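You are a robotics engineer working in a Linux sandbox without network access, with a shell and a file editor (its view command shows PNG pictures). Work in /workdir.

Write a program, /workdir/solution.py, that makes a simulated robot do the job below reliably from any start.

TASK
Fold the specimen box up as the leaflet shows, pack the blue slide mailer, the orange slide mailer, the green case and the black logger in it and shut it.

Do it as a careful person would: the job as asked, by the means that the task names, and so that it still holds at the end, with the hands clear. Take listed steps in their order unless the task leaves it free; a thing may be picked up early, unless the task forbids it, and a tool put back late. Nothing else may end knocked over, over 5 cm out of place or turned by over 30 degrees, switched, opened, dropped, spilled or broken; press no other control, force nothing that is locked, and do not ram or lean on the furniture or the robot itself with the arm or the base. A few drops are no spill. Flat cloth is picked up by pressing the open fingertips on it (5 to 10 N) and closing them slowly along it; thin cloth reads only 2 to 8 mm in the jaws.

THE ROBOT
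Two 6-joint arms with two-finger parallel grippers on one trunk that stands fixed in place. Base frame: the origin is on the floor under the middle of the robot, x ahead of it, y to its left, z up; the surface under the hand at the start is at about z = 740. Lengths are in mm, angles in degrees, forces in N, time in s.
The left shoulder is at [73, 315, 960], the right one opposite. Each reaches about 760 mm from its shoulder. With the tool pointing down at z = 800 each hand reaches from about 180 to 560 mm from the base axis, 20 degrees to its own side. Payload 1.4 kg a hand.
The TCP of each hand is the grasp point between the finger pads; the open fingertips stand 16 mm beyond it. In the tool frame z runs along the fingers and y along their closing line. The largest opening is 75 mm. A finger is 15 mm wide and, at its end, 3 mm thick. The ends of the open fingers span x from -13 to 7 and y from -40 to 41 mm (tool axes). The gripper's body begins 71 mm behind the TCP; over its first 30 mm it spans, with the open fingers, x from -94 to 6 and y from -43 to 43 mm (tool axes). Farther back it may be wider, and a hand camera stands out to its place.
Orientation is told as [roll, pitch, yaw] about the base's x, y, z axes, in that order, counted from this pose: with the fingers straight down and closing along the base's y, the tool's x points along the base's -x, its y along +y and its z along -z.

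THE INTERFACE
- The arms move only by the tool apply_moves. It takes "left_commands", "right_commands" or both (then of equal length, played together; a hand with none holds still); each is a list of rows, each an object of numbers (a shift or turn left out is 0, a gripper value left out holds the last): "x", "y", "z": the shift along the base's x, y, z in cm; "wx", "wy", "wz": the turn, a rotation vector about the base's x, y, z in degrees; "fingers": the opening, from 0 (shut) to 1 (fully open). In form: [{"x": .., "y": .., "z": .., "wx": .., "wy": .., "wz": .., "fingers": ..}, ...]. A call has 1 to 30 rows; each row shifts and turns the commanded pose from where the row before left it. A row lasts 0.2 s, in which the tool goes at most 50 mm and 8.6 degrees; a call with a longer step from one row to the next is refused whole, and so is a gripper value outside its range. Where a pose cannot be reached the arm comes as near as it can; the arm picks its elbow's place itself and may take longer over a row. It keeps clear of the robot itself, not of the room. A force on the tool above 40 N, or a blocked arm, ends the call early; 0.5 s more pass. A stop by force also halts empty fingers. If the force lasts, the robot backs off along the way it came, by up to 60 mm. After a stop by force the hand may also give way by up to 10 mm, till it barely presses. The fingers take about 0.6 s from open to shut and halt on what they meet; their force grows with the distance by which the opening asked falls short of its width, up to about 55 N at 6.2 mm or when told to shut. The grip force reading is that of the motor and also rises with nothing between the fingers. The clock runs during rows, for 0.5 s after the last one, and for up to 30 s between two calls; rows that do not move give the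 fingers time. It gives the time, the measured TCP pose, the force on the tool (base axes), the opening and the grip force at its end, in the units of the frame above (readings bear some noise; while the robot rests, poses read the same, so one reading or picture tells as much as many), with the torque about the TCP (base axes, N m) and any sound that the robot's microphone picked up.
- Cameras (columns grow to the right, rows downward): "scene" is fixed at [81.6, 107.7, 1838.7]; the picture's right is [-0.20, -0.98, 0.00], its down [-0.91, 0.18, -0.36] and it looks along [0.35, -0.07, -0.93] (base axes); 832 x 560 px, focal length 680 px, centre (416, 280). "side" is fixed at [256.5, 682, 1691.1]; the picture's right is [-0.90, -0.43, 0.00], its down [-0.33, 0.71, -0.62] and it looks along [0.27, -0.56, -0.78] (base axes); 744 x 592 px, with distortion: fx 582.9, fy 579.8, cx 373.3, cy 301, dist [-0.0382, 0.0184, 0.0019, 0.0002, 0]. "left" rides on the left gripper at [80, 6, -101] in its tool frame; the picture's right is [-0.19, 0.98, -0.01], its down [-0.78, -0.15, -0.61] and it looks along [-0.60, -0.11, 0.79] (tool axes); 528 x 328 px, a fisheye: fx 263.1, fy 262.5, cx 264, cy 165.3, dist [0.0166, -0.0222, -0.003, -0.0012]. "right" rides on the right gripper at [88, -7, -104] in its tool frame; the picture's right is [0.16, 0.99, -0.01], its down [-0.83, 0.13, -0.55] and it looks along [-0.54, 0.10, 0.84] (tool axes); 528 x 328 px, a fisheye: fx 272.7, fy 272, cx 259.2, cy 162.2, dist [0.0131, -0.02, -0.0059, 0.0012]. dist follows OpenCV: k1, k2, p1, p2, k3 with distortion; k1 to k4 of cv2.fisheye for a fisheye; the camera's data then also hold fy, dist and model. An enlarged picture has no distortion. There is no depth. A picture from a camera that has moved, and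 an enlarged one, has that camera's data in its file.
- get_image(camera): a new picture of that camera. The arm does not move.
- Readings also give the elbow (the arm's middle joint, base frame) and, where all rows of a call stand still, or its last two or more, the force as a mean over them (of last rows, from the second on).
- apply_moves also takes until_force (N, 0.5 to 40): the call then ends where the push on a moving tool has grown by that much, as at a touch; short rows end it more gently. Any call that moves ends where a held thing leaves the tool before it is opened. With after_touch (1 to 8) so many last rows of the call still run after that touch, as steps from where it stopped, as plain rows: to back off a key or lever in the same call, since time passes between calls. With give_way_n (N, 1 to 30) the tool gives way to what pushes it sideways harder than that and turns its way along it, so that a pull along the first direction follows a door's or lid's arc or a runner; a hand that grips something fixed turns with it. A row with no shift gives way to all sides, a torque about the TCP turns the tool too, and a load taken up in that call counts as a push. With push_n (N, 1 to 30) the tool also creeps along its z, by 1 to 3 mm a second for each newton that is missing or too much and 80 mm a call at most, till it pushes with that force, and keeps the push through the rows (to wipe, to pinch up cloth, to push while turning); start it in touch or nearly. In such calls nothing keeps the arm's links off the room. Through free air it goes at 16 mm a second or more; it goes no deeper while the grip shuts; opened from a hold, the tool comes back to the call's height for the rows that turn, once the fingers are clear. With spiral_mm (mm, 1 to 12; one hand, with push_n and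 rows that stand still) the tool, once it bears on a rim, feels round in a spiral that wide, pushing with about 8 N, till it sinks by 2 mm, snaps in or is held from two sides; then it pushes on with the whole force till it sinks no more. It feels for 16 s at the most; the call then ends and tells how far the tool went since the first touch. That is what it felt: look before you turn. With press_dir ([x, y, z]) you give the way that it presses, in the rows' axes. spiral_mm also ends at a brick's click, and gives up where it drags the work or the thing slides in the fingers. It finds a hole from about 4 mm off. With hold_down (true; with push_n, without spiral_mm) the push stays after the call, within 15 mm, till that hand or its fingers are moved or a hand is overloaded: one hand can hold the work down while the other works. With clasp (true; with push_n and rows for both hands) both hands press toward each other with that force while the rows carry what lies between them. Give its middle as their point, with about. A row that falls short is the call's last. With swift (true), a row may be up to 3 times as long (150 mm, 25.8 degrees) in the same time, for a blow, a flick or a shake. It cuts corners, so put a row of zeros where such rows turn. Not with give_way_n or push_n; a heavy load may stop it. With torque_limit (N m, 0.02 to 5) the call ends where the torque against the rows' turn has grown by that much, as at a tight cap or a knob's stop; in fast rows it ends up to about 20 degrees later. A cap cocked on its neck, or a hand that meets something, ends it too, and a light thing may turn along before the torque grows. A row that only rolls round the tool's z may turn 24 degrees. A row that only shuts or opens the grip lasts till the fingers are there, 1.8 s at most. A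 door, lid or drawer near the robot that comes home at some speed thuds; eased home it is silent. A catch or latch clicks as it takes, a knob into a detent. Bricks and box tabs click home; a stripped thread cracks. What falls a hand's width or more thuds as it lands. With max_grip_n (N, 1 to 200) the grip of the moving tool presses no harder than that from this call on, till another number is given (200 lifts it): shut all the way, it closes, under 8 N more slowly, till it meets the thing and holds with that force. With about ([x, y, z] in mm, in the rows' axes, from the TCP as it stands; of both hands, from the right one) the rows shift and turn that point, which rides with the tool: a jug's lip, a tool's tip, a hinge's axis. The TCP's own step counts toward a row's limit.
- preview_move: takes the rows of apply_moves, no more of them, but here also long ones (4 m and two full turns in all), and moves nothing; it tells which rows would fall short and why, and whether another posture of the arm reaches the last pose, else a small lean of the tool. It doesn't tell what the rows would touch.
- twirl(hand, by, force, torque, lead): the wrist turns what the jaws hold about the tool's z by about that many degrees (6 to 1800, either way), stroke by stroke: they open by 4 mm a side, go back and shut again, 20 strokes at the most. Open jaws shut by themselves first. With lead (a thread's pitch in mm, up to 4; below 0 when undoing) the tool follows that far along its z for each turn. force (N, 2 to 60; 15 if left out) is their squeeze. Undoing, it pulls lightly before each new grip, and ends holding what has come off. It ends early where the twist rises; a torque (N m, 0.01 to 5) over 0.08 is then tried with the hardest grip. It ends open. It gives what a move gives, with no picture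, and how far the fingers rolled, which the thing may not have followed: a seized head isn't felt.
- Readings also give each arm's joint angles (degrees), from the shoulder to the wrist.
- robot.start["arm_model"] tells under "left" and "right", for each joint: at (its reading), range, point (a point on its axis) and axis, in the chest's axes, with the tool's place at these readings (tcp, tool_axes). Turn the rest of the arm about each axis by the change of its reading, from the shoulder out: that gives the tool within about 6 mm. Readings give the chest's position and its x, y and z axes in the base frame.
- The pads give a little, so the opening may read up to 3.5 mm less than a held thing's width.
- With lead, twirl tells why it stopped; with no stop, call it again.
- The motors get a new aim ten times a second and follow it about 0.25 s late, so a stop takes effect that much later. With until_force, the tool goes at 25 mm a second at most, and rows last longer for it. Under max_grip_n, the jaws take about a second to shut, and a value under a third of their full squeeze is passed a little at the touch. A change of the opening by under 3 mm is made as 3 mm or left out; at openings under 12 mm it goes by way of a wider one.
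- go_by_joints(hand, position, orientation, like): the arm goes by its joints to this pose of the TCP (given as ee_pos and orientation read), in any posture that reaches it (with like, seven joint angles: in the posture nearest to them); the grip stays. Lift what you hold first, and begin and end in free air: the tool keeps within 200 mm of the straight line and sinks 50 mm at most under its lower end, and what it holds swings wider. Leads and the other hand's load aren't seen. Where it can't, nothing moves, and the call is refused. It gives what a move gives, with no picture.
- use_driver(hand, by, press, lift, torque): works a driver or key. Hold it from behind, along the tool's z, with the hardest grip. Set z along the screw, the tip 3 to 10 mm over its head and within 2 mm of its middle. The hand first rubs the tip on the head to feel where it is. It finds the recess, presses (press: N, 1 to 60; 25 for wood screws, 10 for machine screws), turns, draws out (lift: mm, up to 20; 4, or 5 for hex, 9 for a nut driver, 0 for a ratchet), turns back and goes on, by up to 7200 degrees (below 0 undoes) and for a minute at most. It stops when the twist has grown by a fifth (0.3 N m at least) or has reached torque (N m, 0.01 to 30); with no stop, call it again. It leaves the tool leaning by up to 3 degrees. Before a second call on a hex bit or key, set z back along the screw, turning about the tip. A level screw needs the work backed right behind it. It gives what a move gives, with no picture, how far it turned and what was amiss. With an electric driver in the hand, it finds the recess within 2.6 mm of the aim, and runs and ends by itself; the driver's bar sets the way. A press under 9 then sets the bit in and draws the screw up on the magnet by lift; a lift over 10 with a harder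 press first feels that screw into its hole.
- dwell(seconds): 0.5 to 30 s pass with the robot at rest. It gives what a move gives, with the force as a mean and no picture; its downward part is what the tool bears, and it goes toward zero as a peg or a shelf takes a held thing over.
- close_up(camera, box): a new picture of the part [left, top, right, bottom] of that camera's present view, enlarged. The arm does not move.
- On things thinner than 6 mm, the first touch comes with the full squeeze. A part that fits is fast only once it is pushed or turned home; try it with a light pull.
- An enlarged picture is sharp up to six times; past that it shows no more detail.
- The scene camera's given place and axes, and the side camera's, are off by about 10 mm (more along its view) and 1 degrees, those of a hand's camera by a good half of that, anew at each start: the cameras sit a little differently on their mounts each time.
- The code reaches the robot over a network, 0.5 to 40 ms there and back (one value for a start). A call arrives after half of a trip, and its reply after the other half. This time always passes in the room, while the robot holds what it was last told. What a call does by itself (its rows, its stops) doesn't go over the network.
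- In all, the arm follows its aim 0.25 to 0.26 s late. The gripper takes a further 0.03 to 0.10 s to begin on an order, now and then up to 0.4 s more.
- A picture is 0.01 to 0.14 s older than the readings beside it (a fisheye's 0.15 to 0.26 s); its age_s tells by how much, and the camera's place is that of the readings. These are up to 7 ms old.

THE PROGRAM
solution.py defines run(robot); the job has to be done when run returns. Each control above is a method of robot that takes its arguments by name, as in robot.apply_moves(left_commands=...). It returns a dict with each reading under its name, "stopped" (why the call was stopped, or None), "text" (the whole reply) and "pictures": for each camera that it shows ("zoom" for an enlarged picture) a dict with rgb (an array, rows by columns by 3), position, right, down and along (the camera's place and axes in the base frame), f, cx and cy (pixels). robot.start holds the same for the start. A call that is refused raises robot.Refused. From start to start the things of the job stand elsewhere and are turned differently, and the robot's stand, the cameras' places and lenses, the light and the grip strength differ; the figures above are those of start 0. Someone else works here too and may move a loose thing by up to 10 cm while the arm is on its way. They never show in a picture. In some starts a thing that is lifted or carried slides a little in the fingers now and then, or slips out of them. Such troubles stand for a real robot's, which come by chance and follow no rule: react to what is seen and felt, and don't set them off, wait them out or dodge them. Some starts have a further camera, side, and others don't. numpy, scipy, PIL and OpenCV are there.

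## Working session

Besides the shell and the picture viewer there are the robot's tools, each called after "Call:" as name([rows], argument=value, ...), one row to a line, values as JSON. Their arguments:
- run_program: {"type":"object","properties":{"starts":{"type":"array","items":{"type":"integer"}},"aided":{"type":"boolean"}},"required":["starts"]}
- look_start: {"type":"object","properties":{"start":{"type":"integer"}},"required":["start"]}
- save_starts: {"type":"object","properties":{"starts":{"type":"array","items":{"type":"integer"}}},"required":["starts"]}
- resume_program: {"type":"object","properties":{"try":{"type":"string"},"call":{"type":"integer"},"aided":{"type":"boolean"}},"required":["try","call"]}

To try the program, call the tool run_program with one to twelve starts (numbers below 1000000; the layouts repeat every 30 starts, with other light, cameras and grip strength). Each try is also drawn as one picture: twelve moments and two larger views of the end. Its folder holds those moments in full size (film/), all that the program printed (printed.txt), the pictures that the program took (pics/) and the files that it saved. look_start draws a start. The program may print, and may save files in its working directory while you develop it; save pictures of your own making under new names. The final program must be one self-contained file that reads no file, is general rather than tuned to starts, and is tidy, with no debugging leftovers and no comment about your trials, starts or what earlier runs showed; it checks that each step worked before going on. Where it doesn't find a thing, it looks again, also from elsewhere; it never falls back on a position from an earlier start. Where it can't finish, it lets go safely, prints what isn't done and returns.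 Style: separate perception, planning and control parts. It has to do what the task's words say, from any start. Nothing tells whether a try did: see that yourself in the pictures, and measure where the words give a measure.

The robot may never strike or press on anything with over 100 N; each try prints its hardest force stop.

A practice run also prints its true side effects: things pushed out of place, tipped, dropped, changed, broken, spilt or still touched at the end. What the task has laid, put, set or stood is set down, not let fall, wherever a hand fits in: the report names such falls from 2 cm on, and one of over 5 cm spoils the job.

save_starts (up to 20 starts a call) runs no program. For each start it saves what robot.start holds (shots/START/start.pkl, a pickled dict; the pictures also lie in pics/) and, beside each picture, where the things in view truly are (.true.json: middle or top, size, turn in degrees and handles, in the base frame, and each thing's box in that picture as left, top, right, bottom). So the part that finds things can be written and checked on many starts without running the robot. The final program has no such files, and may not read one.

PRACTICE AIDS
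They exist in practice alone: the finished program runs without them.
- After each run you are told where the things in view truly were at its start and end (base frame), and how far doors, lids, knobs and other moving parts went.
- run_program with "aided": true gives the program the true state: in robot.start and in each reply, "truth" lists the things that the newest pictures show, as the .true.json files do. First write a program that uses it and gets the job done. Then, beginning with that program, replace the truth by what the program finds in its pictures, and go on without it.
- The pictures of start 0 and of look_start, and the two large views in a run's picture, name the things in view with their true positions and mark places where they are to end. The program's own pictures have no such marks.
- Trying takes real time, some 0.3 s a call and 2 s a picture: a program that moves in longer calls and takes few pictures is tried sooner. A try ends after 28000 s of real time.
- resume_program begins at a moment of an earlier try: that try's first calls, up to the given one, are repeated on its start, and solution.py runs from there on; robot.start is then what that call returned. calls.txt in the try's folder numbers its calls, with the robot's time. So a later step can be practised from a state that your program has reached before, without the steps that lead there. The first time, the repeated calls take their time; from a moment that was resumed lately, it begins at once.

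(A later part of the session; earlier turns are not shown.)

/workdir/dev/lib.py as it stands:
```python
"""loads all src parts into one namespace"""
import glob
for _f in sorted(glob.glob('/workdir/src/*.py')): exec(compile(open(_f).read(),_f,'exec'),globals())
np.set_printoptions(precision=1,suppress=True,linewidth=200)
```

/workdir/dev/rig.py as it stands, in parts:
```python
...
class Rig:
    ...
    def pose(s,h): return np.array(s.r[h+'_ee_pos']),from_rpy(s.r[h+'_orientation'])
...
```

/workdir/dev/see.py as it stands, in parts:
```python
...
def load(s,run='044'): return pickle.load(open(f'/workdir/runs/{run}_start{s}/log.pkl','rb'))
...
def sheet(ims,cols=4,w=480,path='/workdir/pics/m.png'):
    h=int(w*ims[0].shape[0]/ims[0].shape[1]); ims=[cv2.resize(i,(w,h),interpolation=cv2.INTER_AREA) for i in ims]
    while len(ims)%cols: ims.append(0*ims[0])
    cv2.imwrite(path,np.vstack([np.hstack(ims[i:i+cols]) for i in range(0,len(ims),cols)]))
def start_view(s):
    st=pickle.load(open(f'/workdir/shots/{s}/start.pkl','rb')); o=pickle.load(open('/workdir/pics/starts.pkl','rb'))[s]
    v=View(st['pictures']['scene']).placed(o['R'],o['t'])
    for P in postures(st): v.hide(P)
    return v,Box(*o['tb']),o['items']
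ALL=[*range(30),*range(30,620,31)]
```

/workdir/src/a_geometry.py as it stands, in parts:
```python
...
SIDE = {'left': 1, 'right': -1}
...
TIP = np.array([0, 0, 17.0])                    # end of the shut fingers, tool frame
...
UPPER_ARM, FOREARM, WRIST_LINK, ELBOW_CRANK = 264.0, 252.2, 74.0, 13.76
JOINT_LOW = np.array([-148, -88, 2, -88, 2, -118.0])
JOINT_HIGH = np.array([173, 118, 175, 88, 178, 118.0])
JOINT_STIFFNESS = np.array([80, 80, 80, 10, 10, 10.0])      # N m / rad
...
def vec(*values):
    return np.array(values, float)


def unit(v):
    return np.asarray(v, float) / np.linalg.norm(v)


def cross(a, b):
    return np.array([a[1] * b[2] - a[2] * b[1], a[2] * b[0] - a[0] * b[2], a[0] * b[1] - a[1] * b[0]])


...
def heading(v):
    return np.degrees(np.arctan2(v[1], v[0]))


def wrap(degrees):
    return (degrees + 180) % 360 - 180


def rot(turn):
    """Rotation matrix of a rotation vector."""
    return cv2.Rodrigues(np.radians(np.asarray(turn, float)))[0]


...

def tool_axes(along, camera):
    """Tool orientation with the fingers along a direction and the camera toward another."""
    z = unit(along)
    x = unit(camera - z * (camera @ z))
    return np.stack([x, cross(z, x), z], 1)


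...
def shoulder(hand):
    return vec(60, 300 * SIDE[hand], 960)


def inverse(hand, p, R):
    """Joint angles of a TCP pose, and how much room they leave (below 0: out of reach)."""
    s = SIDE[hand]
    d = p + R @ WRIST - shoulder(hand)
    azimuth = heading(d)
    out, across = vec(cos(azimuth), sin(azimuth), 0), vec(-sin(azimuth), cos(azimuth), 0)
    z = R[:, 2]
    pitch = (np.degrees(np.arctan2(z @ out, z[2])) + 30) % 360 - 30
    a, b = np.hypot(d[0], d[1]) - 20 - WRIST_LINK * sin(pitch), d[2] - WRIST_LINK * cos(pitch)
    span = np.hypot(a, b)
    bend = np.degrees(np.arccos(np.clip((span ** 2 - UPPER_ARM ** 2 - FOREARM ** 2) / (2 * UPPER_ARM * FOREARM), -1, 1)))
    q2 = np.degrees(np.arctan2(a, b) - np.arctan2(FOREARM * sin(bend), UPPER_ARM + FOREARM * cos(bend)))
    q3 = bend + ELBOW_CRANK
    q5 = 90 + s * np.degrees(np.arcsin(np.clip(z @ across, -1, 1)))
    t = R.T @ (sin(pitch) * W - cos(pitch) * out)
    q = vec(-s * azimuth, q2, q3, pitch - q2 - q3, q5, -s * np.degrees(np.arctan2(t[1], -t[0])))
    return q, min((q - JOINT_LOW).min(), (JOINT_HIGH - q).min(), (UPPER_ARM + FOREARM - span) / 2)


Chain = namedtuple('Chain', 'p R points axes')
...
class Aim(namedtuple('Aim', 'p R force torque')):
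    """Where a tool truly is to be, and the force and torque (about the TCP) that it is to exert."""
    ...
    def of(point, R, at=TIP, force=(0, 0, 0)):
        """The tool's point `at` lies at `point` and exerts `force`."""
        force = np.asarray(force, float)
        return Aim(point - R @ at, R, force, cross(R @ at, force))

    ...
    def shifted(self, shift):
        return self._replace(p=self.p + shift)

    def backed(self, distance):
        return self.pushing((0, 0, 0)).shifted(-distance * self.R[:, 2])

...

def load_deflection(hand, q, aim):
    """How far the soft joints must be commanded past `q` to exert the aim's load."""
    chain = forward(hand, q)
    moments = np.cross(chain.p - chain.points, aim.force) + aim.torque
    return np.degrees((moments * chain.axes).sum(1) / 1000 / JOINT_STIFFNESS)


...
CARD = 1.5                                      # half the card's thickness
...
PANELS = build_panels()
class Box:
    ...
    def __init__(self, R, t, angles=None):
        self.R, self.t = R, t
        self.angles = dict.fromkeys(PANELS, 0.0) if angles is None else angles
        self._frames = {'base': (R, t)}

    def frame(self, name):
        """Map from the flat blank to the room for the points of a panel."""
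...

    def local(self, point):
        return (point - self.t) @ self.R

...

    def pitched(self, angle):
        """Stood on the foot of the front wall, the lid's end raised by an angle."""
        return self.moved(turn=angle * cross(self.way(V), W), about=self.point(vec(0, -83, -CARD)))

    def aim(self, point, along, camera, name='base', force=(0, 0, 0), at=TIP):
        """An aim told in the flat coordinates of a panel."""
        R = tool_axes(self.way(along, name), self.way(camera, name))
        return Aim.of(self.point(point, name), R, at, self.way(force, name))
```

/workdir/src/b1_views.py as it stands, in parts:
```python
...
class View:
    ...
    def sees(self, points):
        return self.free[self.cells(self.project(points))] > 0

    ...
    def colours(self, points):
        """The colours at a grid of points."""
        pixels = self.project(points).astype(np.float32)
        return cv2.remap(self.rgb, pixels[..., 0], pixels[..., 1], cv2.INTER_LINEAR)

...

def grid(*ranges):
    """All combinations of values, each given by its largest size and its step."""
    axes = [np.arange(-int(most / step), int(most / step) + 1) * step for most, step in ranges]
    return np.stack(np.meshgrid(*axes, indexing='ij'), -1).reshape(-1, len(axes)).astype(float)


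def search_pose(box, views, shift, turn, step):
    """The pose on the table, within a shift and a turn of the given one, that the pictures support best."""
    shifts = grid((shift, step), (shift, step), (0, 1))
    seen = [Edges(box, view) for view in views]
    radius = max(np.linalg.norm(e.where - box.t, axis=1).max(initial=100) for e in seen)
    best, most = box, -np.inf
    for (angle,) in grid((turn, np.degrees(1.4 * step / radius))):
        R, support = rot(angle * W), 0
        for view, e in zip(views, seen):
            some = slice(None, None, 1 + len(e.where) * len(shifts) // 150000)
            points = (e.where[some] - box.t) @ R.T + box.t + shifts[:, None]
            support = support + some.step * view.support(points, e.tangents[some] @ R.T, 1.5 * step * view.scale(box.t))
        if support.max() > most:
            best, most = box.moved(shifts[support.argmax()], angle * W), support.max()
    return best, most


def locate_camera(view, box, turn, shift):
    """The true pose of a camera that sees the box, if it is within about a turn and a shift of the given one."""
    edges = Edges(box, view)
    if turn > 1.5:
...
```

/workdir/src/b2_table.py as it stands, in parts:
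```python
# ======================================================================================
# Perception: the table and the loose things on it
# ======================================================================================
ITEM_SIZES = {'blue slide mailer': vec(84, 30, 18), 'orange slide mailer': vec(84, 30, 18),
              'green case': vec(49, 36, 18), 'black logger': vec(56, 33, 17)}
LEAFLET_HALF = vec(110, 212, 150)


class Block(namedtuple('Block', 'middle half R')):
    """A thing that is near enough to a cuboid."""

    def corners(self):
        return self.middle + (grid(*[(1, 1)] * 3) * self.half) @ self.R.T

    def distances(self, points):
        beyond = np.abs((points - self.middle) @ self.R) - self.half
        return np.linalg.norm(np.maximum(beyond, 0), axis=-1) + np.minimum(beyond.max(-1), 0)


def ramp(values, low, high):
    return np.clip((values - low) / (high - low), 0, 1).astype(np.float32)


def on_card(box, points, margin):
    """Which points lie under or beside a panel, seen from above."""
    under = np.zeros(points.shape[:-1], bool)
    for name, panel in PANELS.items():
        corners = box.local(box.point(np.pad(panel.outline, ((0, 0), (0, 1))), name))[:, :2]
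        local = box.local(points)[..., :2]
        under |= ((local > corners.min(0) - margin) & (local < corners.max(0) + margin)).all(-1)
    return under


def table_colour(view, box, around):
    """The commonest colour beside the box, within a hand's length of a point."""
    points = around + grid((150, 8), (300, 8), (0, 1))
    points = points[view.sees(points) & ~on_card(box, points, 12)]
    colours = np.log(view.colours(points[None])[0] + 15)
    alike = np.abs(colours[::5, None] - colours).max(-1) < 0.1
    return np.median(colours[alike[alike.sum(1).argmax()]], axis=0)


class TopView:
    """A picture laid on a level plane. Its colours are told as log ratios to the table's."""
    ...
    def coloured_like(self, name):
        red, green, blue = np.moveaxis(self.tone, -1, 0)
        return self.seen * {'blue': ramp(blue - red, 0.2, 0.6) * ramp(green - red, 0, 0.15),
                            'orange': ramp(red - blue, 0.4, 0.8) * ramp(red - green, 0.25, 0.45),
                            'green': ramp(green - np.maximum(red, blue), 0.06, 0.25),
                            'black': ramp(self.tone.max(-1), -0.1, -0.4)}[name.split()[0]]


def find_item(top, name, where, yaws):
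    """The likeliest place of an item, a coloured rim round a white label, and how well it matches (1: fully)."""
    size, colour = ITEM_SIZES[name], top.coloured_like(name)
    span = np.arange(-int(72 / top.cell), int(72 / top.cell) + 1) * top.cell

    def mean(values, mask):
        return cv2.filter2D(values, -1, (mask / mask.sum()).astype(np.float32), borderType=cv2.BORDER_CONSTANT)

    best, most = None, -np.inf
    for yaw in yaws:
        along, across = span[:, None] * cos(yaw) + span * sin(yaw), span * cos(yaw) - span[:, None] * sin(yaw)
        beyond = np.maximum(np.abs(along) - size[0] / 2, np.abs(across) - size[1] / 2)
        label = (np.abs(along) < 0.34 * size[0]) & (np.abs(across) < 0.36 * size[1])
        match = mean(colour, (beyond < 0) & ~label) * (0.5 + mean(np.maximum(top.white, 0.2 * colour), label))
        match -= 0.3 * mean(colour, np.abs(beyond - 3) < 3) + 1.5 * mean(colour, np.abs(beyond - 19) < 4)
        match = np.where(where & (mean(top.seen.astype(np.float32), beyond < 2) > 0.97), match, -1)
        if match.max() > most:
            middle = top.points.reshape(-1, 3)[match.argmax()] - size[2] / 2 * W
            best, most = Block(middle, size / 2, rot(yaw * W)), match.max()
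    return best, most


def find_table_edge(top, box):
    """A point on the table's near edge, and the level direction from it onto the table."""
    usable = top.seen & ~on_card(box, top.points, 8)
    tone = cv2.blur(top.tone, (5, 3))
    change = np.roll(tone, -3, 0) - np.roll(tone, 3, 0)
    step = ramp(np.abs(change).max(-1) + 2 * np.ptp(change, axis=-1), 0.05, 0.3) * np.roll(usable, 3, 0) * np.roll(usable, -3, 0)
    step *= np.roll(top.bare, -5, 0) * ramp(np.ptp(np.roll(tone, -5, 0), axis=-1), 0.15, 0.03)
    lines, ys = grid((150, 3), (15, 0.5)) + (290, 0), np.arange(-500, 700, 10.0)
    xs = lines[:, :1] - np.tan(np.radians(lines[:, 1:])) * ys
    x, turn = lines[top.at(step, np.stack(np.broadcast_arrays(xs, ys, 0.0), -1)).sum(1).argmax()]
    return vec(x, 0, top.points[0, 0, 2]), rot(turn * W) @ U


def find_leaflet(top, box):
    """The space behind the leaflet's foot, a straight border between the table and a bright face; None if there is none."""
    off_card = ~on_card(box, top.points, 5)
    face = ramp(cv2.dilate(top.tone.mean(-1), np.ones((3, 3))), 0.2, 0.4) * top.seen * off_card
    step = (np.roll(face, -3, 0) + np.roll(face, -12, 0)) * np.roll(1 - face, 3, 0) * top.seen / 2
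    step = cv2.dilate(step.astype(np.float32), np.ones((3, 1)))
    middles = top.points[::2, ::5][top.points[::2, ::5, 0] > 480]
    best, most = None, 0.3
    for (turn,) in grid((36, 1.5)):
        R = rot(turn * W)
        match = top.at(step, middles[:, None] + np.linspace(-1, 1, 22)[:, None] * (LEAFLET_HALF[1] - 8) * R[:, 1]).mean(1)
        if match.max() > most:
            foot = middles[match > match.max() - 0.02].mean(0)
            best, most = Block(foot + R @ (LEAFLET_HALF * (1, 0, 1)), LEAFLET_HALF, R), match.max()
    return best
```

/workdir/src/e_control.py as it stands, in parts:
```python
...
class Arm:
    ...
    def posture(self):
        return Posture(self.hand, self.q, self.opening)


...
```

View /workdir/pics/m.png

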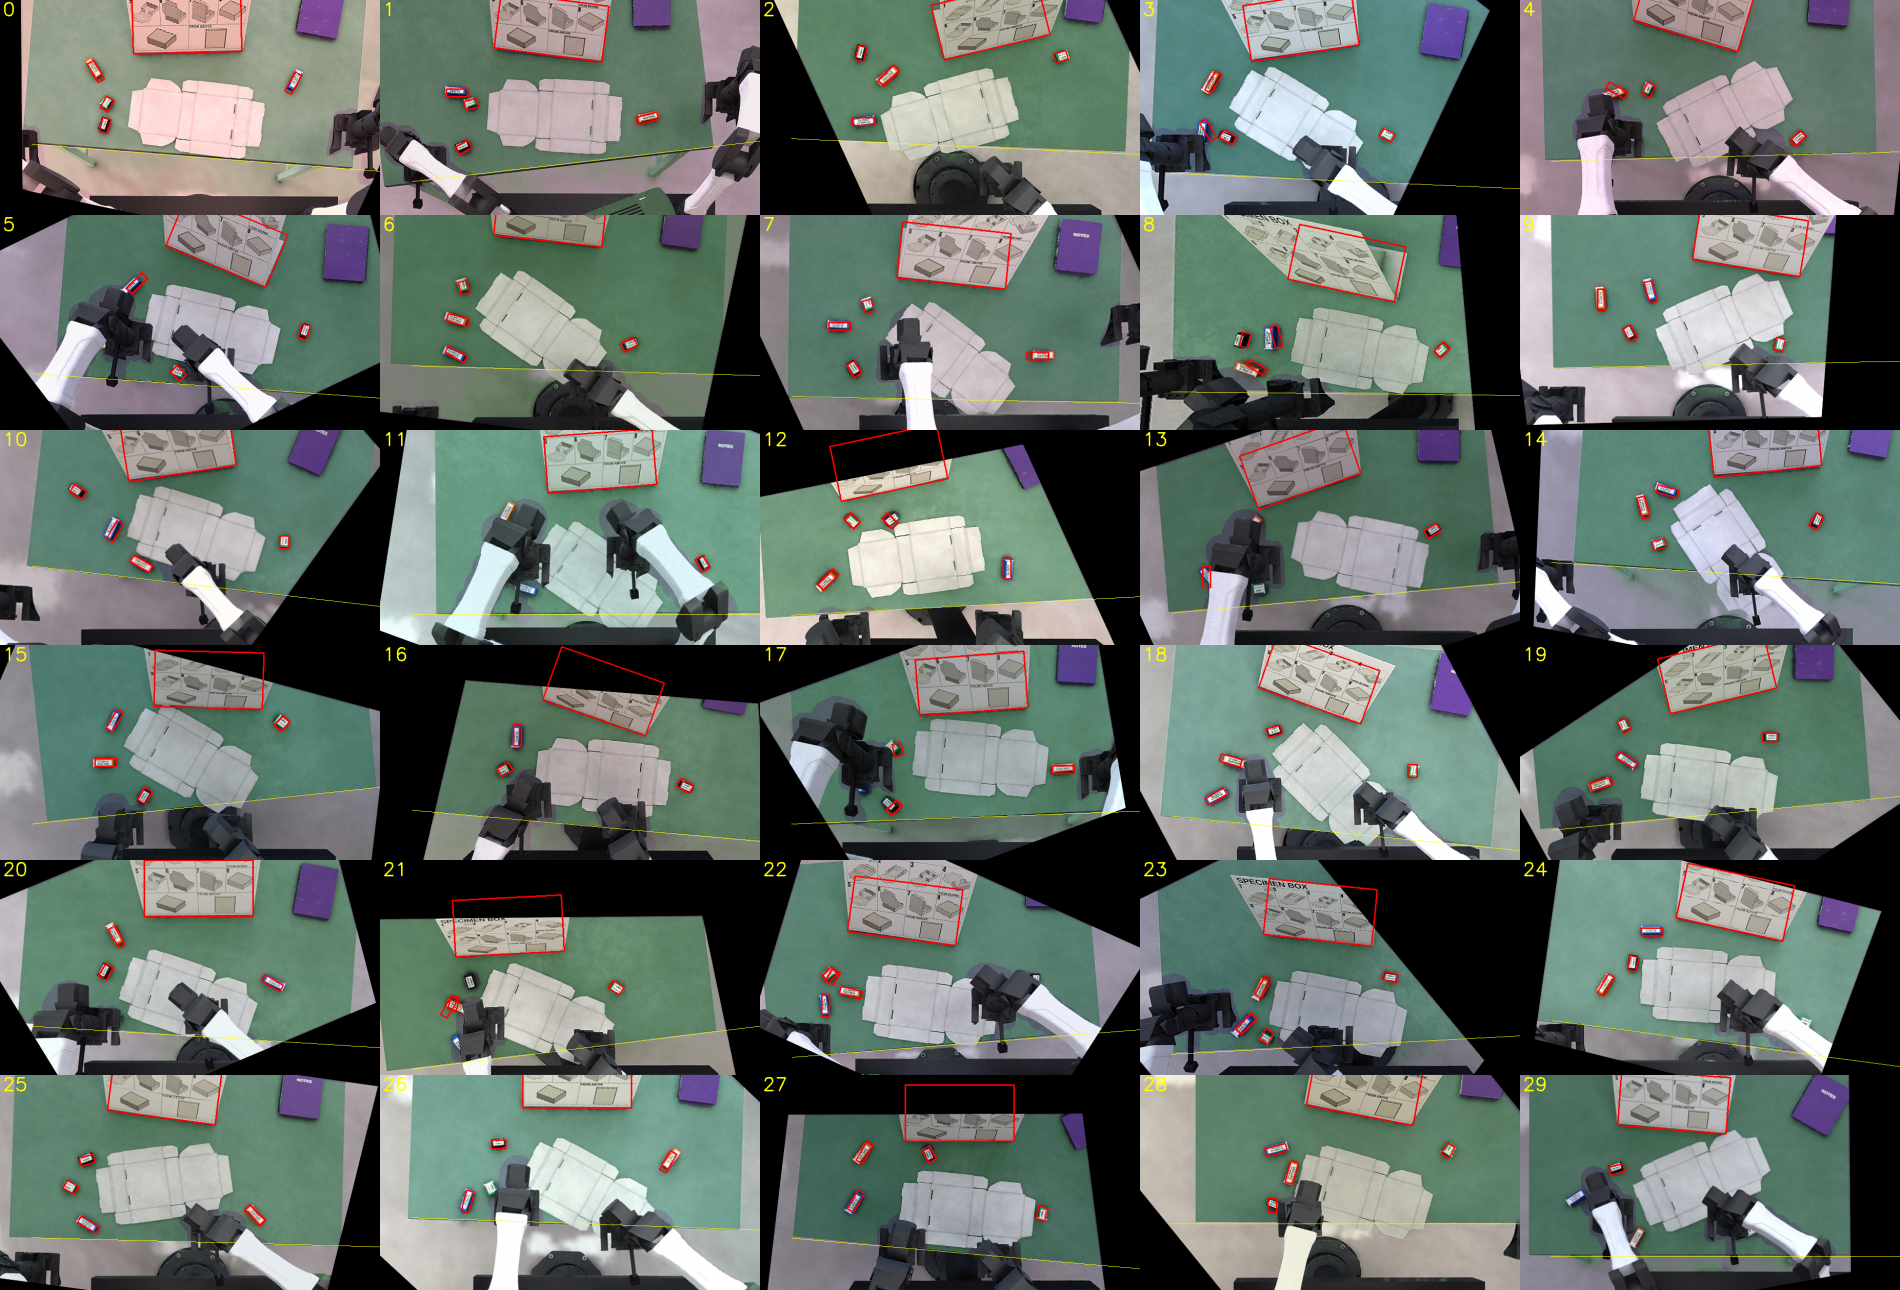

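```bash
cd /workdir && python3 - <<'EOF'
p='src/b2_table.py'; s=open(p).read()
a=s.index('def find_item'); b=s.index('def find_table_edge')
s=s[:a]+'''def spot_item(top, name, where):
    """The likeliest place of an item's top, a coloured rim round a white label, and how well it matches (1: fully)."""
    size, colour = ITEM_SIZES[name], top.coloured_like(name)
    span = np.arange(-int(66 / top.cell), int(66 / top.cell) + 1) * top.cell

    def mean(values, mask):
        return cv2.filter2D(values, -1, (mask / mask.sum()).astype(np.float32), borderType=cv2.BORDER_CONSTANT)

    inside = np.maximum(top.white, 0.2 * colour)
    others = sum(top.coloured_like(other) for other in ITEM_SIZES if other != name and 'black' not in other)
    match = np.zeros(colour.shape, np.float32)
    for yaw in range(0, 180, 15):
        along, across = span[:, None] * cos(yaw) + span * sin(yaw), span * cos(yaw) - span[:, None] * sin(yaw)
        beyond = np.maximum(np.abs(along) - size[0] / 2, np.abs(across) - size[1] / 2)
        label = (np.abs(along) < 0.34 * size[0]) & (np.abs(across) < 0.36 * size[1])
        match = np.maximum(match, mean(colour - others, (beyond < 0) & ~label) * (0.5 + mean(inside, label))
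                           - 1.5 * mean(colour, np.abs(beyond - 19) < 4))
    match *= where
    return top.points.reshape(-1, 3)[match.argmax()], match.max()


def outline_item(view, table, name, near):
    """The cuboid whose outline is that of the item's colour near a point of its top; None if it is not seen whole."""
    size, top = ITEM_SIZES[name], TopView(view, table, near, (75, 75), 0.75)
    colour = top.coloured_like(name) > (0.7 if 'black' in name else 0.45)
    patches = cv2.connectedComponents(cv2.dilate(colour.astype(np.uint8), np.ones((7, 7))))[1] * colour
    close = patches[np.linalg.norm(top.points - near, axis=-1) < 24]
    patch = patches == 1 + np.bincount(close, minlength=2)[1:].argmax()
    if patch.sum() < 200 or not top.seen[cv2.dilate(patch.astype(np.uint8), np.ones((5, 5))) > 0].all():
        return None
    points, ray = top.points[patch], near - view.t
    foot = size[2] * ray / ray[2] * vec(1, 1, 0)        # where the item's foot appears, from its top
    options = []
    for yaw in range(0, 90, 2):
        R = rot(yaw * W)
        low, high = np.percentile(points @ R, (0.5, 99.5), axis=0) - (np.minimum(foot @ R, 0), np.maximum(foot @ R, 0))
        length, width = (high - low)[:2]
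        options.append((length * width + np.abs(foot @ R) @ (width, length, 0), yaw, length, width, R @ (low + high) / 2))
    _, yaw, length, width, middle = min(options)
    if width > length:
        yaw, length, width = yaw + 90, width, length
    if not (-15 < length - size[0] < 12 and size[2] - 5 < width < size[1] + 10):
        return None
    return Block(middle - size[2] / 2 * W, vec(max(length, size[0]), width, size[2]) / 2, rot(yaw * W))


def find_item(view, table, name, around, half, allowed=None):
    """Looks for an item that lies within a rectangle round a point of its floor; None if it is not found."""
    top = TopView(view, table, around + ITEM_SIZES[name][2] * W, np.add(half, 66), 2.5)
    place, match = spot_item(top, name, True if allowed is None else allowed(top.points))
    return outline_item(view, table, name, place) if match > 0.3 else None


'''+s[b:]
s=s.replace("np.roll(1 - face, 3, 0) * top.seen / 2","np.roll(1 - face, 3, 0) * np.roll(1 - face, 12, 0) * top.seen / 2")
s=s.replace("""ramp(cv2.dilate(top.tone.mean(-1), np.ones((3, 3))), 0.2, 0.4)""","""ramp(cv2.dilate(top.tone.mean(-1), np.ones((3, 3))), 0.15, 0.35)""")
open(p,'w').write(s)
EOF
cd dev && cat > t21.py <<'EOF'
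from see import *
S=pickle.load(open('/workdir/pics/survey.pkl','rb')); E={n:[] for n in ITEM_SIZES}; T=0
for s in ALL:
    v,tb,it=start_view(s); z=tb.t[2]-1.5
    col=table_colour(v,tb,tb.t+100*U); e,n=S[s]['edge']; lf=find_leaflet(TopView(v,col,vec(520,80,z),(420,740),2.),tb); l0=Block(*S[s%30]['leaflet'])
    if lf is None or np.linalg.norm(lf.middle-l0.middle)>15: print(s,'leaflet',lf and lf.middle-l0.middle)
    for name in ITEM_SIZES:
        t0=time.time(); b=find_item(v,col,name,vec(500,80,z),(320,650),lambda P:((P-e)@n>0)&(l0.distances(P)>5)); t=it.get(name); T+=time.time()-t0
        if not t:
            if b: print(s,name,'?',b.middle)
            continue
        tbk=Block(vec(*t['centre']),vec(*t['size'])/2+4,rot(t['yaw']*W))
        if b is None:
            if v.sees(tbk.corners()).all(): print(s,name,'missed')
            continue
        d=np.r_[((b.middle-tbk.middle)@tbk.R)[:2],wrap(2*(heading(b.R[:,0])-t['yaw']))/2,(2*b.half-t['size'])[:2]]; E[name].append(d)
        if np.abs(d[:3]).max()>7: print(s,name,d)
for n,e in E.items(): print(n,len(e),np.mean(e,0),np.std(e,0))
print(T/200)
EOF
python3 t21.py
```

```text
0 blue slide mailer missed
1 black logger missed
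2 black logger missed
7 orange slide mailer missed
7 black logger missed
8 black logger missed
9 black logger [ 7.   0.8 -3.  10.6 12.1]
10 blue slide mailer [ -8.5  -9.6 -21.   -2.   -6.6]
10 green case [ -4.4   1.9 -89.    2.    2.1]
10 black logger [ 2.5 -0.4 -9.   4.8 10. ]
12 black logger missed
17 black logger missed
18 black logger missed
20 black logger missed
21 black logger missed
25 black logger missed
26 orange slide mailer missed
26 black logger missed
27 black logger missed
30 blue slide mailer missed
61 orange slide mailer missed
61 black logger missed
92 green case [-3.6 -0.5 88.   1.   1.3]
92 black logger missed
185 blue slide mailer [-7.2 -1.1  0.   3.   2.4]
247 orange slide mailer missed
247 green case [ -5.2  -0.7 -89.    0.    2. ]
247 black logger missed
278 leaflet [ -3.4 -20.5   0. ]
278 blue slide mailer [-8.7 -0.5  1.  -7.   1.7]
402 black logger missed
495 black logger missed
557 black logger missed
588 black logger missed
blue slide mailer 35 [-3.9 -0.6 -0.3 -0.2  0.7] [2.5 1.7 3.7 2.7 2. ]
orange slide mailer 31 [-2.2  0.2 -0.1  0.3  0.7] [2.6 1.  0.6 2.8 1.5]
green case 35 [-0.7 -0.2 -2.4  1.5  0.9] [ 1.7  0.8 25.9  1.7  0.9]
black logger 26 [ 1.4 -0.4 -1.2  4.5  6.6] [2.8 3.7 2.3 3.  4. ]
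0.3939728057384491
```

```bash
cd /workdir/dev && cat > t22.py <<'EOF'
from see import *
ims=[]
for s,n in [(0,0),(1,3),(2,3),(7,1),(8,3),(10,0),(12,3),(26,1),(30,0),(61,1),(216,3),(247,2)]:
    v,tb,it=start_view(s); name=list(ITEM_SIZES)[n]; col=table_colour(v,tb,tb.t+100*U); top=TopView(v,col,vec(*it[name]['centre'])+9*W,(75,75),.75)
    ims+=[v.colours(top.points)[...,::-1].clip(0,255).astype(np.uint8),np.dstack([top.coloured_like(name)*255]*2+[(1-top.seen)*200]).astype(np.uint8)]
    if n==3: print(s,np.percentile(top.tone.max(-1)[60:140,60:140],(3,10,20,30,50)).round(2)*100)
sheet(ims,8,180)
EOF
python3 t22.py
```

```text
1 [-160. -125.  -92.  -62.  -22.]
2 [-120.  -98.  -74.  -40.  -17.]
8 [-192. -182. -153.  -90.   -6.]
12 [-113.  -84.  -60.  -44.  -29.]
216 [-59. -41. -27. -19.  -8.]
```

View /workdir/pics/m.png

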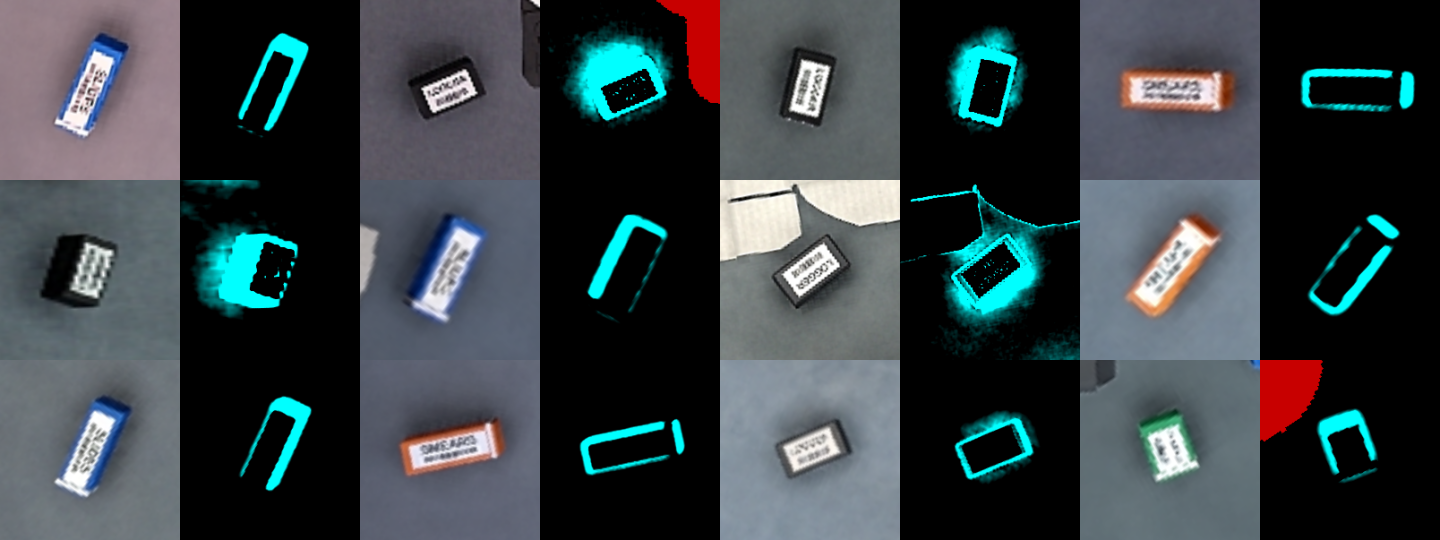

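```bash
cd /workdir && python3 - <<'EOF'
p='src/b2_table.py'; s=open(p).read()
a=s.index("    colour = top.coloured_like(name) > (0.7"); b=s.index("    close = patches")
s=s[:a]+'''    around, brightest = np.linalg.norm(top.points - near, axis=-1) < 30, top.tone.max(-1)
    colour = brightest < 0.62 * np.percentile(brightest[around], 4) if 'black' in name else top.coloured_like(name) > 0.4
    _, whites, stats, _ = cv2.connectedComponentsWithStats((top.white > 0.3).astype(np.uint8))
    thing = colour | (whites > 0) & (stats[whites, cv2.CC_STAT_AREA] * top.cell ** 2 < size[0] * size[1])
    patches = cv2.connectedComponents(cv2.dilate(thing.astype(np.uint8), np.ones((5, 5))))[1] * thing
'''+s[b:]
s=s.replace('''    close = patches[np.linalg.norm(top.points - near, axis=-1) < 24]
    patch = patches == 1 + np.bincount(close, minlength=2)[1:].argmax()''','''    patch = patches == 1 + np.bincount(patches[around], minlength=2)[1:].argmax()''')
open(p,'w').write(s)
EOF
cd dev; python3 t21.py
```

```text
21 black logger missed
278 leaflet [ -3.4 -20.5   0. ]
blue slide mailer 37 [-0.6 -0.4  0.2  0.7  0.7] [1.1 0.8 0.8 2.1 1.5]
orange slide mailer 35 [-0.3  0.1 -0.1  0.5  0.4] [0.9 1.  0.7 2.3 1.4]
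green case 35 [-0.1 -0.2  0.1  1.5  0.8] [1.  0.8 0.9 1.7 1. ]
black logger 44 [ 0.   0.  -0.   0.3 -2.5] [1.4 1.1 0.9 2.5 2.1]
0.41074317693710327
```

```bash
cd /workdir && cp -r src src_ctx6 && python3 - <<'EOF'
p='src/a_geometry.py'; s=open(p).read()
s=s.replace('''def inverse(hand, p, R):
    """Joint angles of a TCP pose, and how much room they leave (below 0: out of reach)."""''','''def inverse(hand, p, R):
    """Joint angles of a TCP pose, and how far the arm is from being stretched out."""''')
s=s.replace('''    return q, min((q - JOINT_LOW).min(), (JOINT_HIGH - q).min(), (UPPER_ARM + FOREARM - span) / 2)''','''    return q, UPPER_ARM + FOREARM - span''')
a=s.index('def load_deflection'); b=s.index('# ======================================================================================\n# Geometry: box model')
s=s[:a]+'''def load_deflection(chain, aim):
    """How far the soft joints must be commanded past their place to exert the aim's load."""
    moments = (chain.p - chain.points) @ np.cross(np.eye(3), aim.force) + aim.torque
    return np.degrees((moments * chain.axes).sum(1) / 1000 / JOINT_STIFFNESS)


def compliance(chain):
    """How far the fingertips give for each newton, as a matrix."""
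    levers = np.cross(chain.axes, chain.p + chain.R @ TIP - chain.points)
    return levers.T @ (levers / JOINT_STIFFNESS[:, None]) / 1000


class Kinematics:
    """Where an arm truly is for the joint angles that it reads.

    Its errors: joint zeros, shift and tilt of its foot, shift and turn of its camera, and sag.
    """

    DOUBTS = np.repeat([0.6, 2.3, 9, 3, 0.7, 4.5, 0.5, 0.03], [3, 3, 1, 2, 2, 3, 3, 1])

    def __init__(self, hand, errors=np.zeros(18)):
        self.hand, self.zeros, self.sag = hand, errors[:6], 0.05 + errors[17]
        self.tilt = rot([*errors[9:11], 0])
        self.shift = errors[6:9] + shoulder(hand) - self.tilt @ shoulder(hand)
        self.camera_shift, self.camera_turn = errors[11:14], rot(errors[14:17])

    def droop(self, q):
        chain = forward(self.hand, q)
        return self.sag * load_deflection(chain, Aim.of(chain.p, chain.R, vec(-30, 0, -100), -8 * W))

    def forward(self, q):
        p, R, points, axes = forward(self.hand, q + self.zeros + self.droop(q + self.zeros))
        return Chain(self.tilt @ p + self.shift, self.tilt @ R, points @ self.tilt.T + self.shift, axes @ self.tilt.T)

    def inverse(self, aim):
        """The joint readings at an aim, and how much room they leave (below 0: out of reach)."""
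        q, slack = inverse(self.hand, (aim.p - self.shift) @ self.tilt, self.tilt.T @ aim.R)
        q = q - self.zeros - self.droop(q)
        return q, min((q - JOINT_LOW).min(), (JOINT_HIGH - q).min(), slack / 2)

    def aim(self, q):
        return Aim.of(*self.forward(q)[:2], at=np.zeros(3))

    def camera(self, read, view):
        """The true axes and place of the hand's camera, from the read pose of the tool and the view as it was told."""
        p, R = self.forward(inverse(self.hand, *read)[0])[:2]
        return R @ self.camera_turn @ read[1].T @ view.R, p + R @ ((view.t - read[0]) @ read[1] + self.camera_shift)


'''+s[b:]
s=s.replace('''def tool_axes(''','''def grid(*ranges):
    """All combinations of values, each given by its largest size and its step."""
    axes = [np.arange(-int(most / step), int(most / step) + 1) * step for most, step in ranges]
    return np.stack(np.meshgrid(*axes, indexing='ij'), -1).reshape(-1, len(axes)).astype(float)


def steps(start, end, step):
    """Values after `start` up to `end`, about `step` apart."""
    return np.linspace(start, end, max(1, int(np.ceil(abs(end - start) / step))) + 1)[1:]


class Block(namedtuple('Block', 'middle half R')):
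    """A thing that is near enough to a cuboid."""

    def skin(self):
        return self.middle + (grid((1, 0.5), (1, 1), (1, 1)) * self.half) @ self.R.T

    def distances(self, points):
        beyond = np.abs((points - self.middle) @ self.R) - self.half
        return np.linalg.norm(np.maximum(beyond, 0), axis=-1) + np.minimum(beyond.max(-1), 0)

    def gap(self, other):
        return min(self.distances(other.skin()).min(), other.distances(self.skin()).min())


def tool_axes(''')
s=s.replace('''    def local(self, point):''','''    def corners(self, name):
        return self.point(np.pad(PANELS[name].outline, ((0, 0), (0, 1))), name)

    def all_corners(self):
        return np.vstack([self.corners(name) for name in PANELS])

    def block(self, name):
        low, high = PANELS[name].outline.min(0), PANELS[name].outline.max(0)
        return Block(self.point([*(low + high) / 2, 0], name), vec(*(high - low) / 2, CARD), self.frame(name)[0])

    def distances(self, points):
        if not self._blocks:
            self._blocks = [self.block(name) for name in PANELS]
        return np.min([block.distances(points) for block in self._blocks], axis=0)

    def local(self, point):''')
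s=s.replace("self._frames = {'base': (R, t)}","self._frames, self._blocks = {'base': (R, t)}, []")
a=s.index("    def pitched(self"); b=s.index("    def aim(self, point, along")
s=s[:a]+'''    def way_to(self, other):
        """The shift and the turn on the table that lead to another pose."""
        return (other.t - self.t) * vec(1, 1, 0), wrap(heading(other.R[:, 1]) - heading(self.R[:, 1]))

'''+s[b:]
open(p,'w').write(s)

p='src/b1_views.py'; s=open(p).read()
a=s.index('def grid('); b=s.index('def search_pose'); s=s[:a]+s[b:]
open(p,'w').write(s)

p='src/b2_table.py'; s=open(p).read()
a=s.index('class Block'); b=s.index('def ramp'); s=s[:a]+s[b:]
a=s.index('def on_card'); b=s.index('def table_colour'); s=s[:a]+s[b:]
s=s.replace("~on_card(box, points, 12)","(box.distances(points) > 12)").replace("~on_card(box, top.points, 8)","(box.distances(top.points) > 8)")
s=s.replace("""    off_card = ~on_card(box, top.points, 5)
""","").replace("* top.seen * off_card","* top.seen * (box.distances(top.points) > 5)")
s=s.replace("""            foot = middles[match > match.max() - 0.02].mean(0)
""","""            foot, R = middles[match > match.max() - 0.02].mean(0), R @ rot(LEAFLET_LEAN * V)
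""").replace("LEAFLET_HALF = vec(110, 212, 150)","LEAFLET_HALF, LEAFLET_LEAN = vec(110, 212, 155), 15")
open(p,'w').write(s)
EOF
cat > src/c_clearance.py <<'EOF'
# ======================================================================================
# Planning: clearances and paths through free air
# ======================================================================================

# Capsules (link, one end, other end, radius). Links: upper arm, forearm, wrist, hand, two fingers.
CAPSULES = [(0, (0, 0, 0), (264, 0, 0), 45), (1, (0, 0, 0), (15, 0, 55), 50), (1, (30, 0, 55), (252, 0, 0), 36),
            (2, (0, -15, 0), (0, 15, 0), 36), (2, (74, 0, 45), (74, 0, 75), 36), (2, (25, 0, 45), (50, 0, 70), 32),
            (3, (-44, 0, -166), (-44, 0, -95), 33), (3, (-80, 26, -76), (-8, 26, -76), 21),
            (3, (-80, -26, -76), (-8, -26, -76), 21), (3, (-14, 0, -115), (85, 0, -113), 10),
            (3, (95, 0, -112), (96, 0, -111), 22)]
CAPSULES += [(link, *c) for link in (4, 5) for c in (
    ((0, 2, 14), (0, 12, -55), 8), ((-10, 3, 5), (-50, 10, -45), 8), ((-85, 10, -60), (0, 15, -58), 15))]
CAPSULE_LINK = np.array([c[0] for c in CAPSULES])
CAPSULE_ENDS = np.array([c[1:3] for c in CAPSULES], float)
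CAPSULE_RADIUS = np.array([c[3] for c in CAPSULES], float)
FINGERS_FROM = 11
PLATE = Block(vec(40, 0, 853), vec(122, 427, 42), np.eye(3))        # it carries the arms


def finger_skin():
    """Points on one finger, its pad at y = 0."""
    points = []
    for depth in np.arange(0, 55, 4.0):
        back, front, thick = -6 - 0.94 * depth, 6 + 0.1 * depth, 3 + 0.3 * depth
        points += [(x, y, 17 - depth) for x in np.linspace(back, front, 4) for y in (0, thick)]
    return np.array(points)


FINGER_SKIN = finger_skin()


def link_frames(chain, opening):
    joints, across = chain.points[1:5], chain.axes[1]
    origins, frames = list(joints[:3]), []
    for a, b in zip(joints, joints[1:]):
        x = unit(b - a)
        frames.append(np.stack([x, across, cross(x, across)], 1))
    half = chain.R[:, 1] * opening / 2
    origins += [chain.p, chain.p + half, chain.p - half]
    frames += [chain.R, chain.R, chain.R * vec(1, -1, 1)]
    return np.array(origins), np.array(frames)


class Posture:
    """The space that an arm takes up, with points of its load in the tool frame."""

    def __init__(self, chain, opening, load=np.zeros((0, 3))):
        origins, frames = link_frames(chain, opening)
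        self.ends = origins[CAPSULE_LINK, None] + np.einsum('kij,knj->kni', frames[CAPSULE_LINK], CAPSULE_ENDS)
        self.fingers = np.vstack([FINGER_SKIN @ frames[k].T + origins[k] for k in (4, 5)])
        self.load = load @ chain.R.T + chain.p

    def balls(self, fine=True, whole=False):
        """Centres and radii of balls that fill the arm from the elbow on; with `fine`, the fingers' true skin is used."""
        keep = np.arange(len(CAPSULES)) > (-1 if whole else 1)
        if fine:
            keep[FINGERS_FROM:] = False
            keep[[-1, -4]] = True
        a, b = self.ends[keep, 0], self.ends[keep, 1]
        centres = (a + (b - a) * np.linspace(0, 1, 7)[:, None, None]).reshape(-1, 3)
        radii = np.tile(CAPSULE_RADIUS[keep], 7)
        if fine:
            return np.vstack([centres, self.fingers, self.load]), np.r_[radii, np.zeros(len(self.fingers) + len(self.load))]
        return centres, radii

    def gap_to_arm(self, other):
        a, c = self.ends[:, None, 0], other.ends[None, :, 0]
        d1, d2, r = self.ends[:, None, 1] - a, other.ends[None, :, 1] - c, a - c
        l1, l2, b = (d1 * d1).sum(-1), (d2 * d2).sum(-1), (d1 * d2).sum(-1)
        r1, r2 = (d1 * r).sum(-1), (d2 * r).sum(-1)
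        s = np.clip((b * r2 - r1 * l2) / np.maximum(l1 * l2 - b * b, 1e-9), 0, 1)
        t = np.clip((b * s + r2) / l2, 0, 1)
        s = np.clip((b * t - r1) / l1, 0, 1)
        distance = np.linalg.norm(r + d1 * s[..., None] - d2 * t[..., None], axis=-1)
        return (distance - CAPSULE_RADIUS[:, None] - CAPSULE_RADIUS).min()

    def gap_to(self, thing, fine=True):
        centres, radii = self.balls(fine)
        return (thing.distances(centres) - radii).min()

    def gap_to_level(self, height, fingers=True):
        centres, radii = self.balls()
        return (centres[:, 2] - radii)[fingers | (radii > 0)].min() - height


class Room:
    """What is known of the things around the arms."""

    def __init__(self):
        self.table = 740.0                      # height of the table top
        self.edge = None                        # a point on its near edge, and the way from there onto it
        self.box = None
        self.blocks = {}                        # the leaflet and the items, by name

    def inside_edge(self, points):
        return (points - self.edge[0]) @ self.edge[1]

    def gaps(self, posture, other):
        """For each obstacle, how much more room a travelling arm has than it needs."""
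        gaps = [posture.gap_to_arm(other) - 28, posture.gap_to(PLATE, False) - 28, posture.gap_to_level(self.table) - 35]
        return np.array(gaps + [posture.gap_to(thing) - 20 for thing in (self.box, *self.blocks.values()) if thing is not None])


def parked(hand, wide=False):
    """A pose at the robot's side from which the arm does not hide the box, or with `wide`, the table."""
    x, y = (110, 540) if wide else (260, 420)
    point = vec(x, y * SIDE[hand], 935)
    return Aim.of(point, tool_axes(-W, vec(-1, 0 if wide else 0.6 * SIDE[hand], 0)))


def joint_line(q0, q1, stride=1.0):
    count = int(np.ceil((np.abs(q1 - q0) / vec(4, 4, 4, 7, 7, 7)).max() / stride + 1e-6))
    return q0 + (q1 - q0) * np.linspace(0, 1, count + 1)[1:, None]


def free_path(model, q0, q1, gaps):
    """Joint angles along a way through free air, or None. Near its ends it may be as tight as they are."""
    def needed(q):
        return np.minimum(0, np.minimum(*(g - 3 + 0.5 * np.abs(q - end)[:3].max() for g, end in ends)))

    def clear(a, b):
        key = a.tobytes() + b.tobytes()
        if key not in known:
            known[key] = all((gaps(q) >= needed(q)).all() for q in chance.permutation(joint_line(a, b, 0.6)))
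        return known[key]

    def retreats(q):
        aim = model.aim(q)
        inward = unit((shoulder(model.hand) - aim.p) * vec(1, 1, 0))
        found = [q]
        for back, up in ((0, 40), (60, 0), (0, 90), (70, 70), (0, 150)):
            options = (model.inverse(aim.backed(back).shifted(up * W + pull * inward)) for pull in (0, 30, 60))
            found += [there for there, reach in options if reach > 6][:1]
        return found

    def length(route):
        return sum(len(joint_line(a, b)) for a, b in zip(route, route[1:]))

    known, ends, chance = {}, [(gaps(q0), q0), (gaps(q1), q1)], np.random.default_rng(0)
    rest = model.inverse(parked(model.hand))[0]
    pairs = [(a, b) for a in retreats(q0) for b in retreats(q1)]
    detours = (q0 + q1 + rest) / 3 + chance.normal(size=(60, 6)) * vec(20, 15, 15, 20, 20, 40)
    for middle in [[], [rest]] + [[q] for q in np.clip(detours, JOINT_LOW + 10, JOINT_HIGH - 10)]:
        for route in sorted(([q0, a, *middle, b, q1] for a, b in pairs), key=length):
            if all(clear(a, b) for a, b in zip(route, route[1:])):
                return np.vstack([joint_line(a, b) for a, b in zip(route, route[1:]) if a is not b])
    return None
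EOF
python3 - <<'EOF'
import numpy as np,pickle,sys
sys.path.insert(0,'/workdir/dev')
st=pickle.load(open('/workdir/shots/0/start.pkl','rb')); o=pickle.load(open('/workdir/pics/starts.pkl','rb'))[0]
ray=lambda u,v:o['R']@np.array([(u-416)/680,(v-280)/680,1])
on=lambda r,z:o['t']+r*(z-o['t'][2])/r[2]
a,b=on(ray(247,197),742),on(ray(467,152),742); print(a,b)
d=(b-a)/np.linalg.norm(b-a); r=ray(194,35); print(o['t']+r*((a-o['t'])@d)/(r@d)-a)
for s in range(30):
    st=pickle.load(open(f'/workdir/shots/{s}/start.pkl','rb')); print([int(x) for x in st['left_ee_pos']],[int(x) for x in st['right_ee_pos']],end=';')
EOF
```

```text
[735.24963045 293.1392362  742.        ] [ 743.82380907 -124.98702323  742.        ]
[142.78000324   2.92787459 266.86346991]
[255, 596, 951] [299, -402, 949];[177, 529, 989] [397, -401, 941];[275, 578, 944] [269, -47, 944];[297, 458, 984] [271, 39, 944];[320, 353, 947] [266, -33, 948];[340, 202, 949] [269, -39, 950];[157, 545, 977] [269, 44, 942];[287, 305, 947] [399, -387, 941];[314, 237, 955] [266, -57, 955];[197, 523, 978] [273, -15, 942];[199, 520, 1024] [272, -30, 946];[279, 182, 1023] [322, -92, 950];[312, 427, 1013] [272, 19, 945];[329, 263, 1019] [378, -445, 942];[286, 567, 943] [269, -51, 977];[286, 271, 983] [270, -44, 954];[364, 151, 948] [311, -118, 949];[313, 242, 999] [296, -406, 985];[320, 343, 1025] [274, -10, 947];[301, 413, 993] [270, 39, 956];[244, 310, 986] [272, 12, 948];[347, 381, 946] [268, 42, 948];[157, 539, 1012] [272, 11, 955];[367, 375, 941] [270, 31, 941];[185, 530, 988] [272, 17, 953];[156, 549, 983] [270, 36, 945];[342, 275, 986] [270, -31, 958];[326, 224, 976] [270, -44, 945];[336, 208, 941] [279, -433, 1002];[283, 411, 961] [268, 51, 961];
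```

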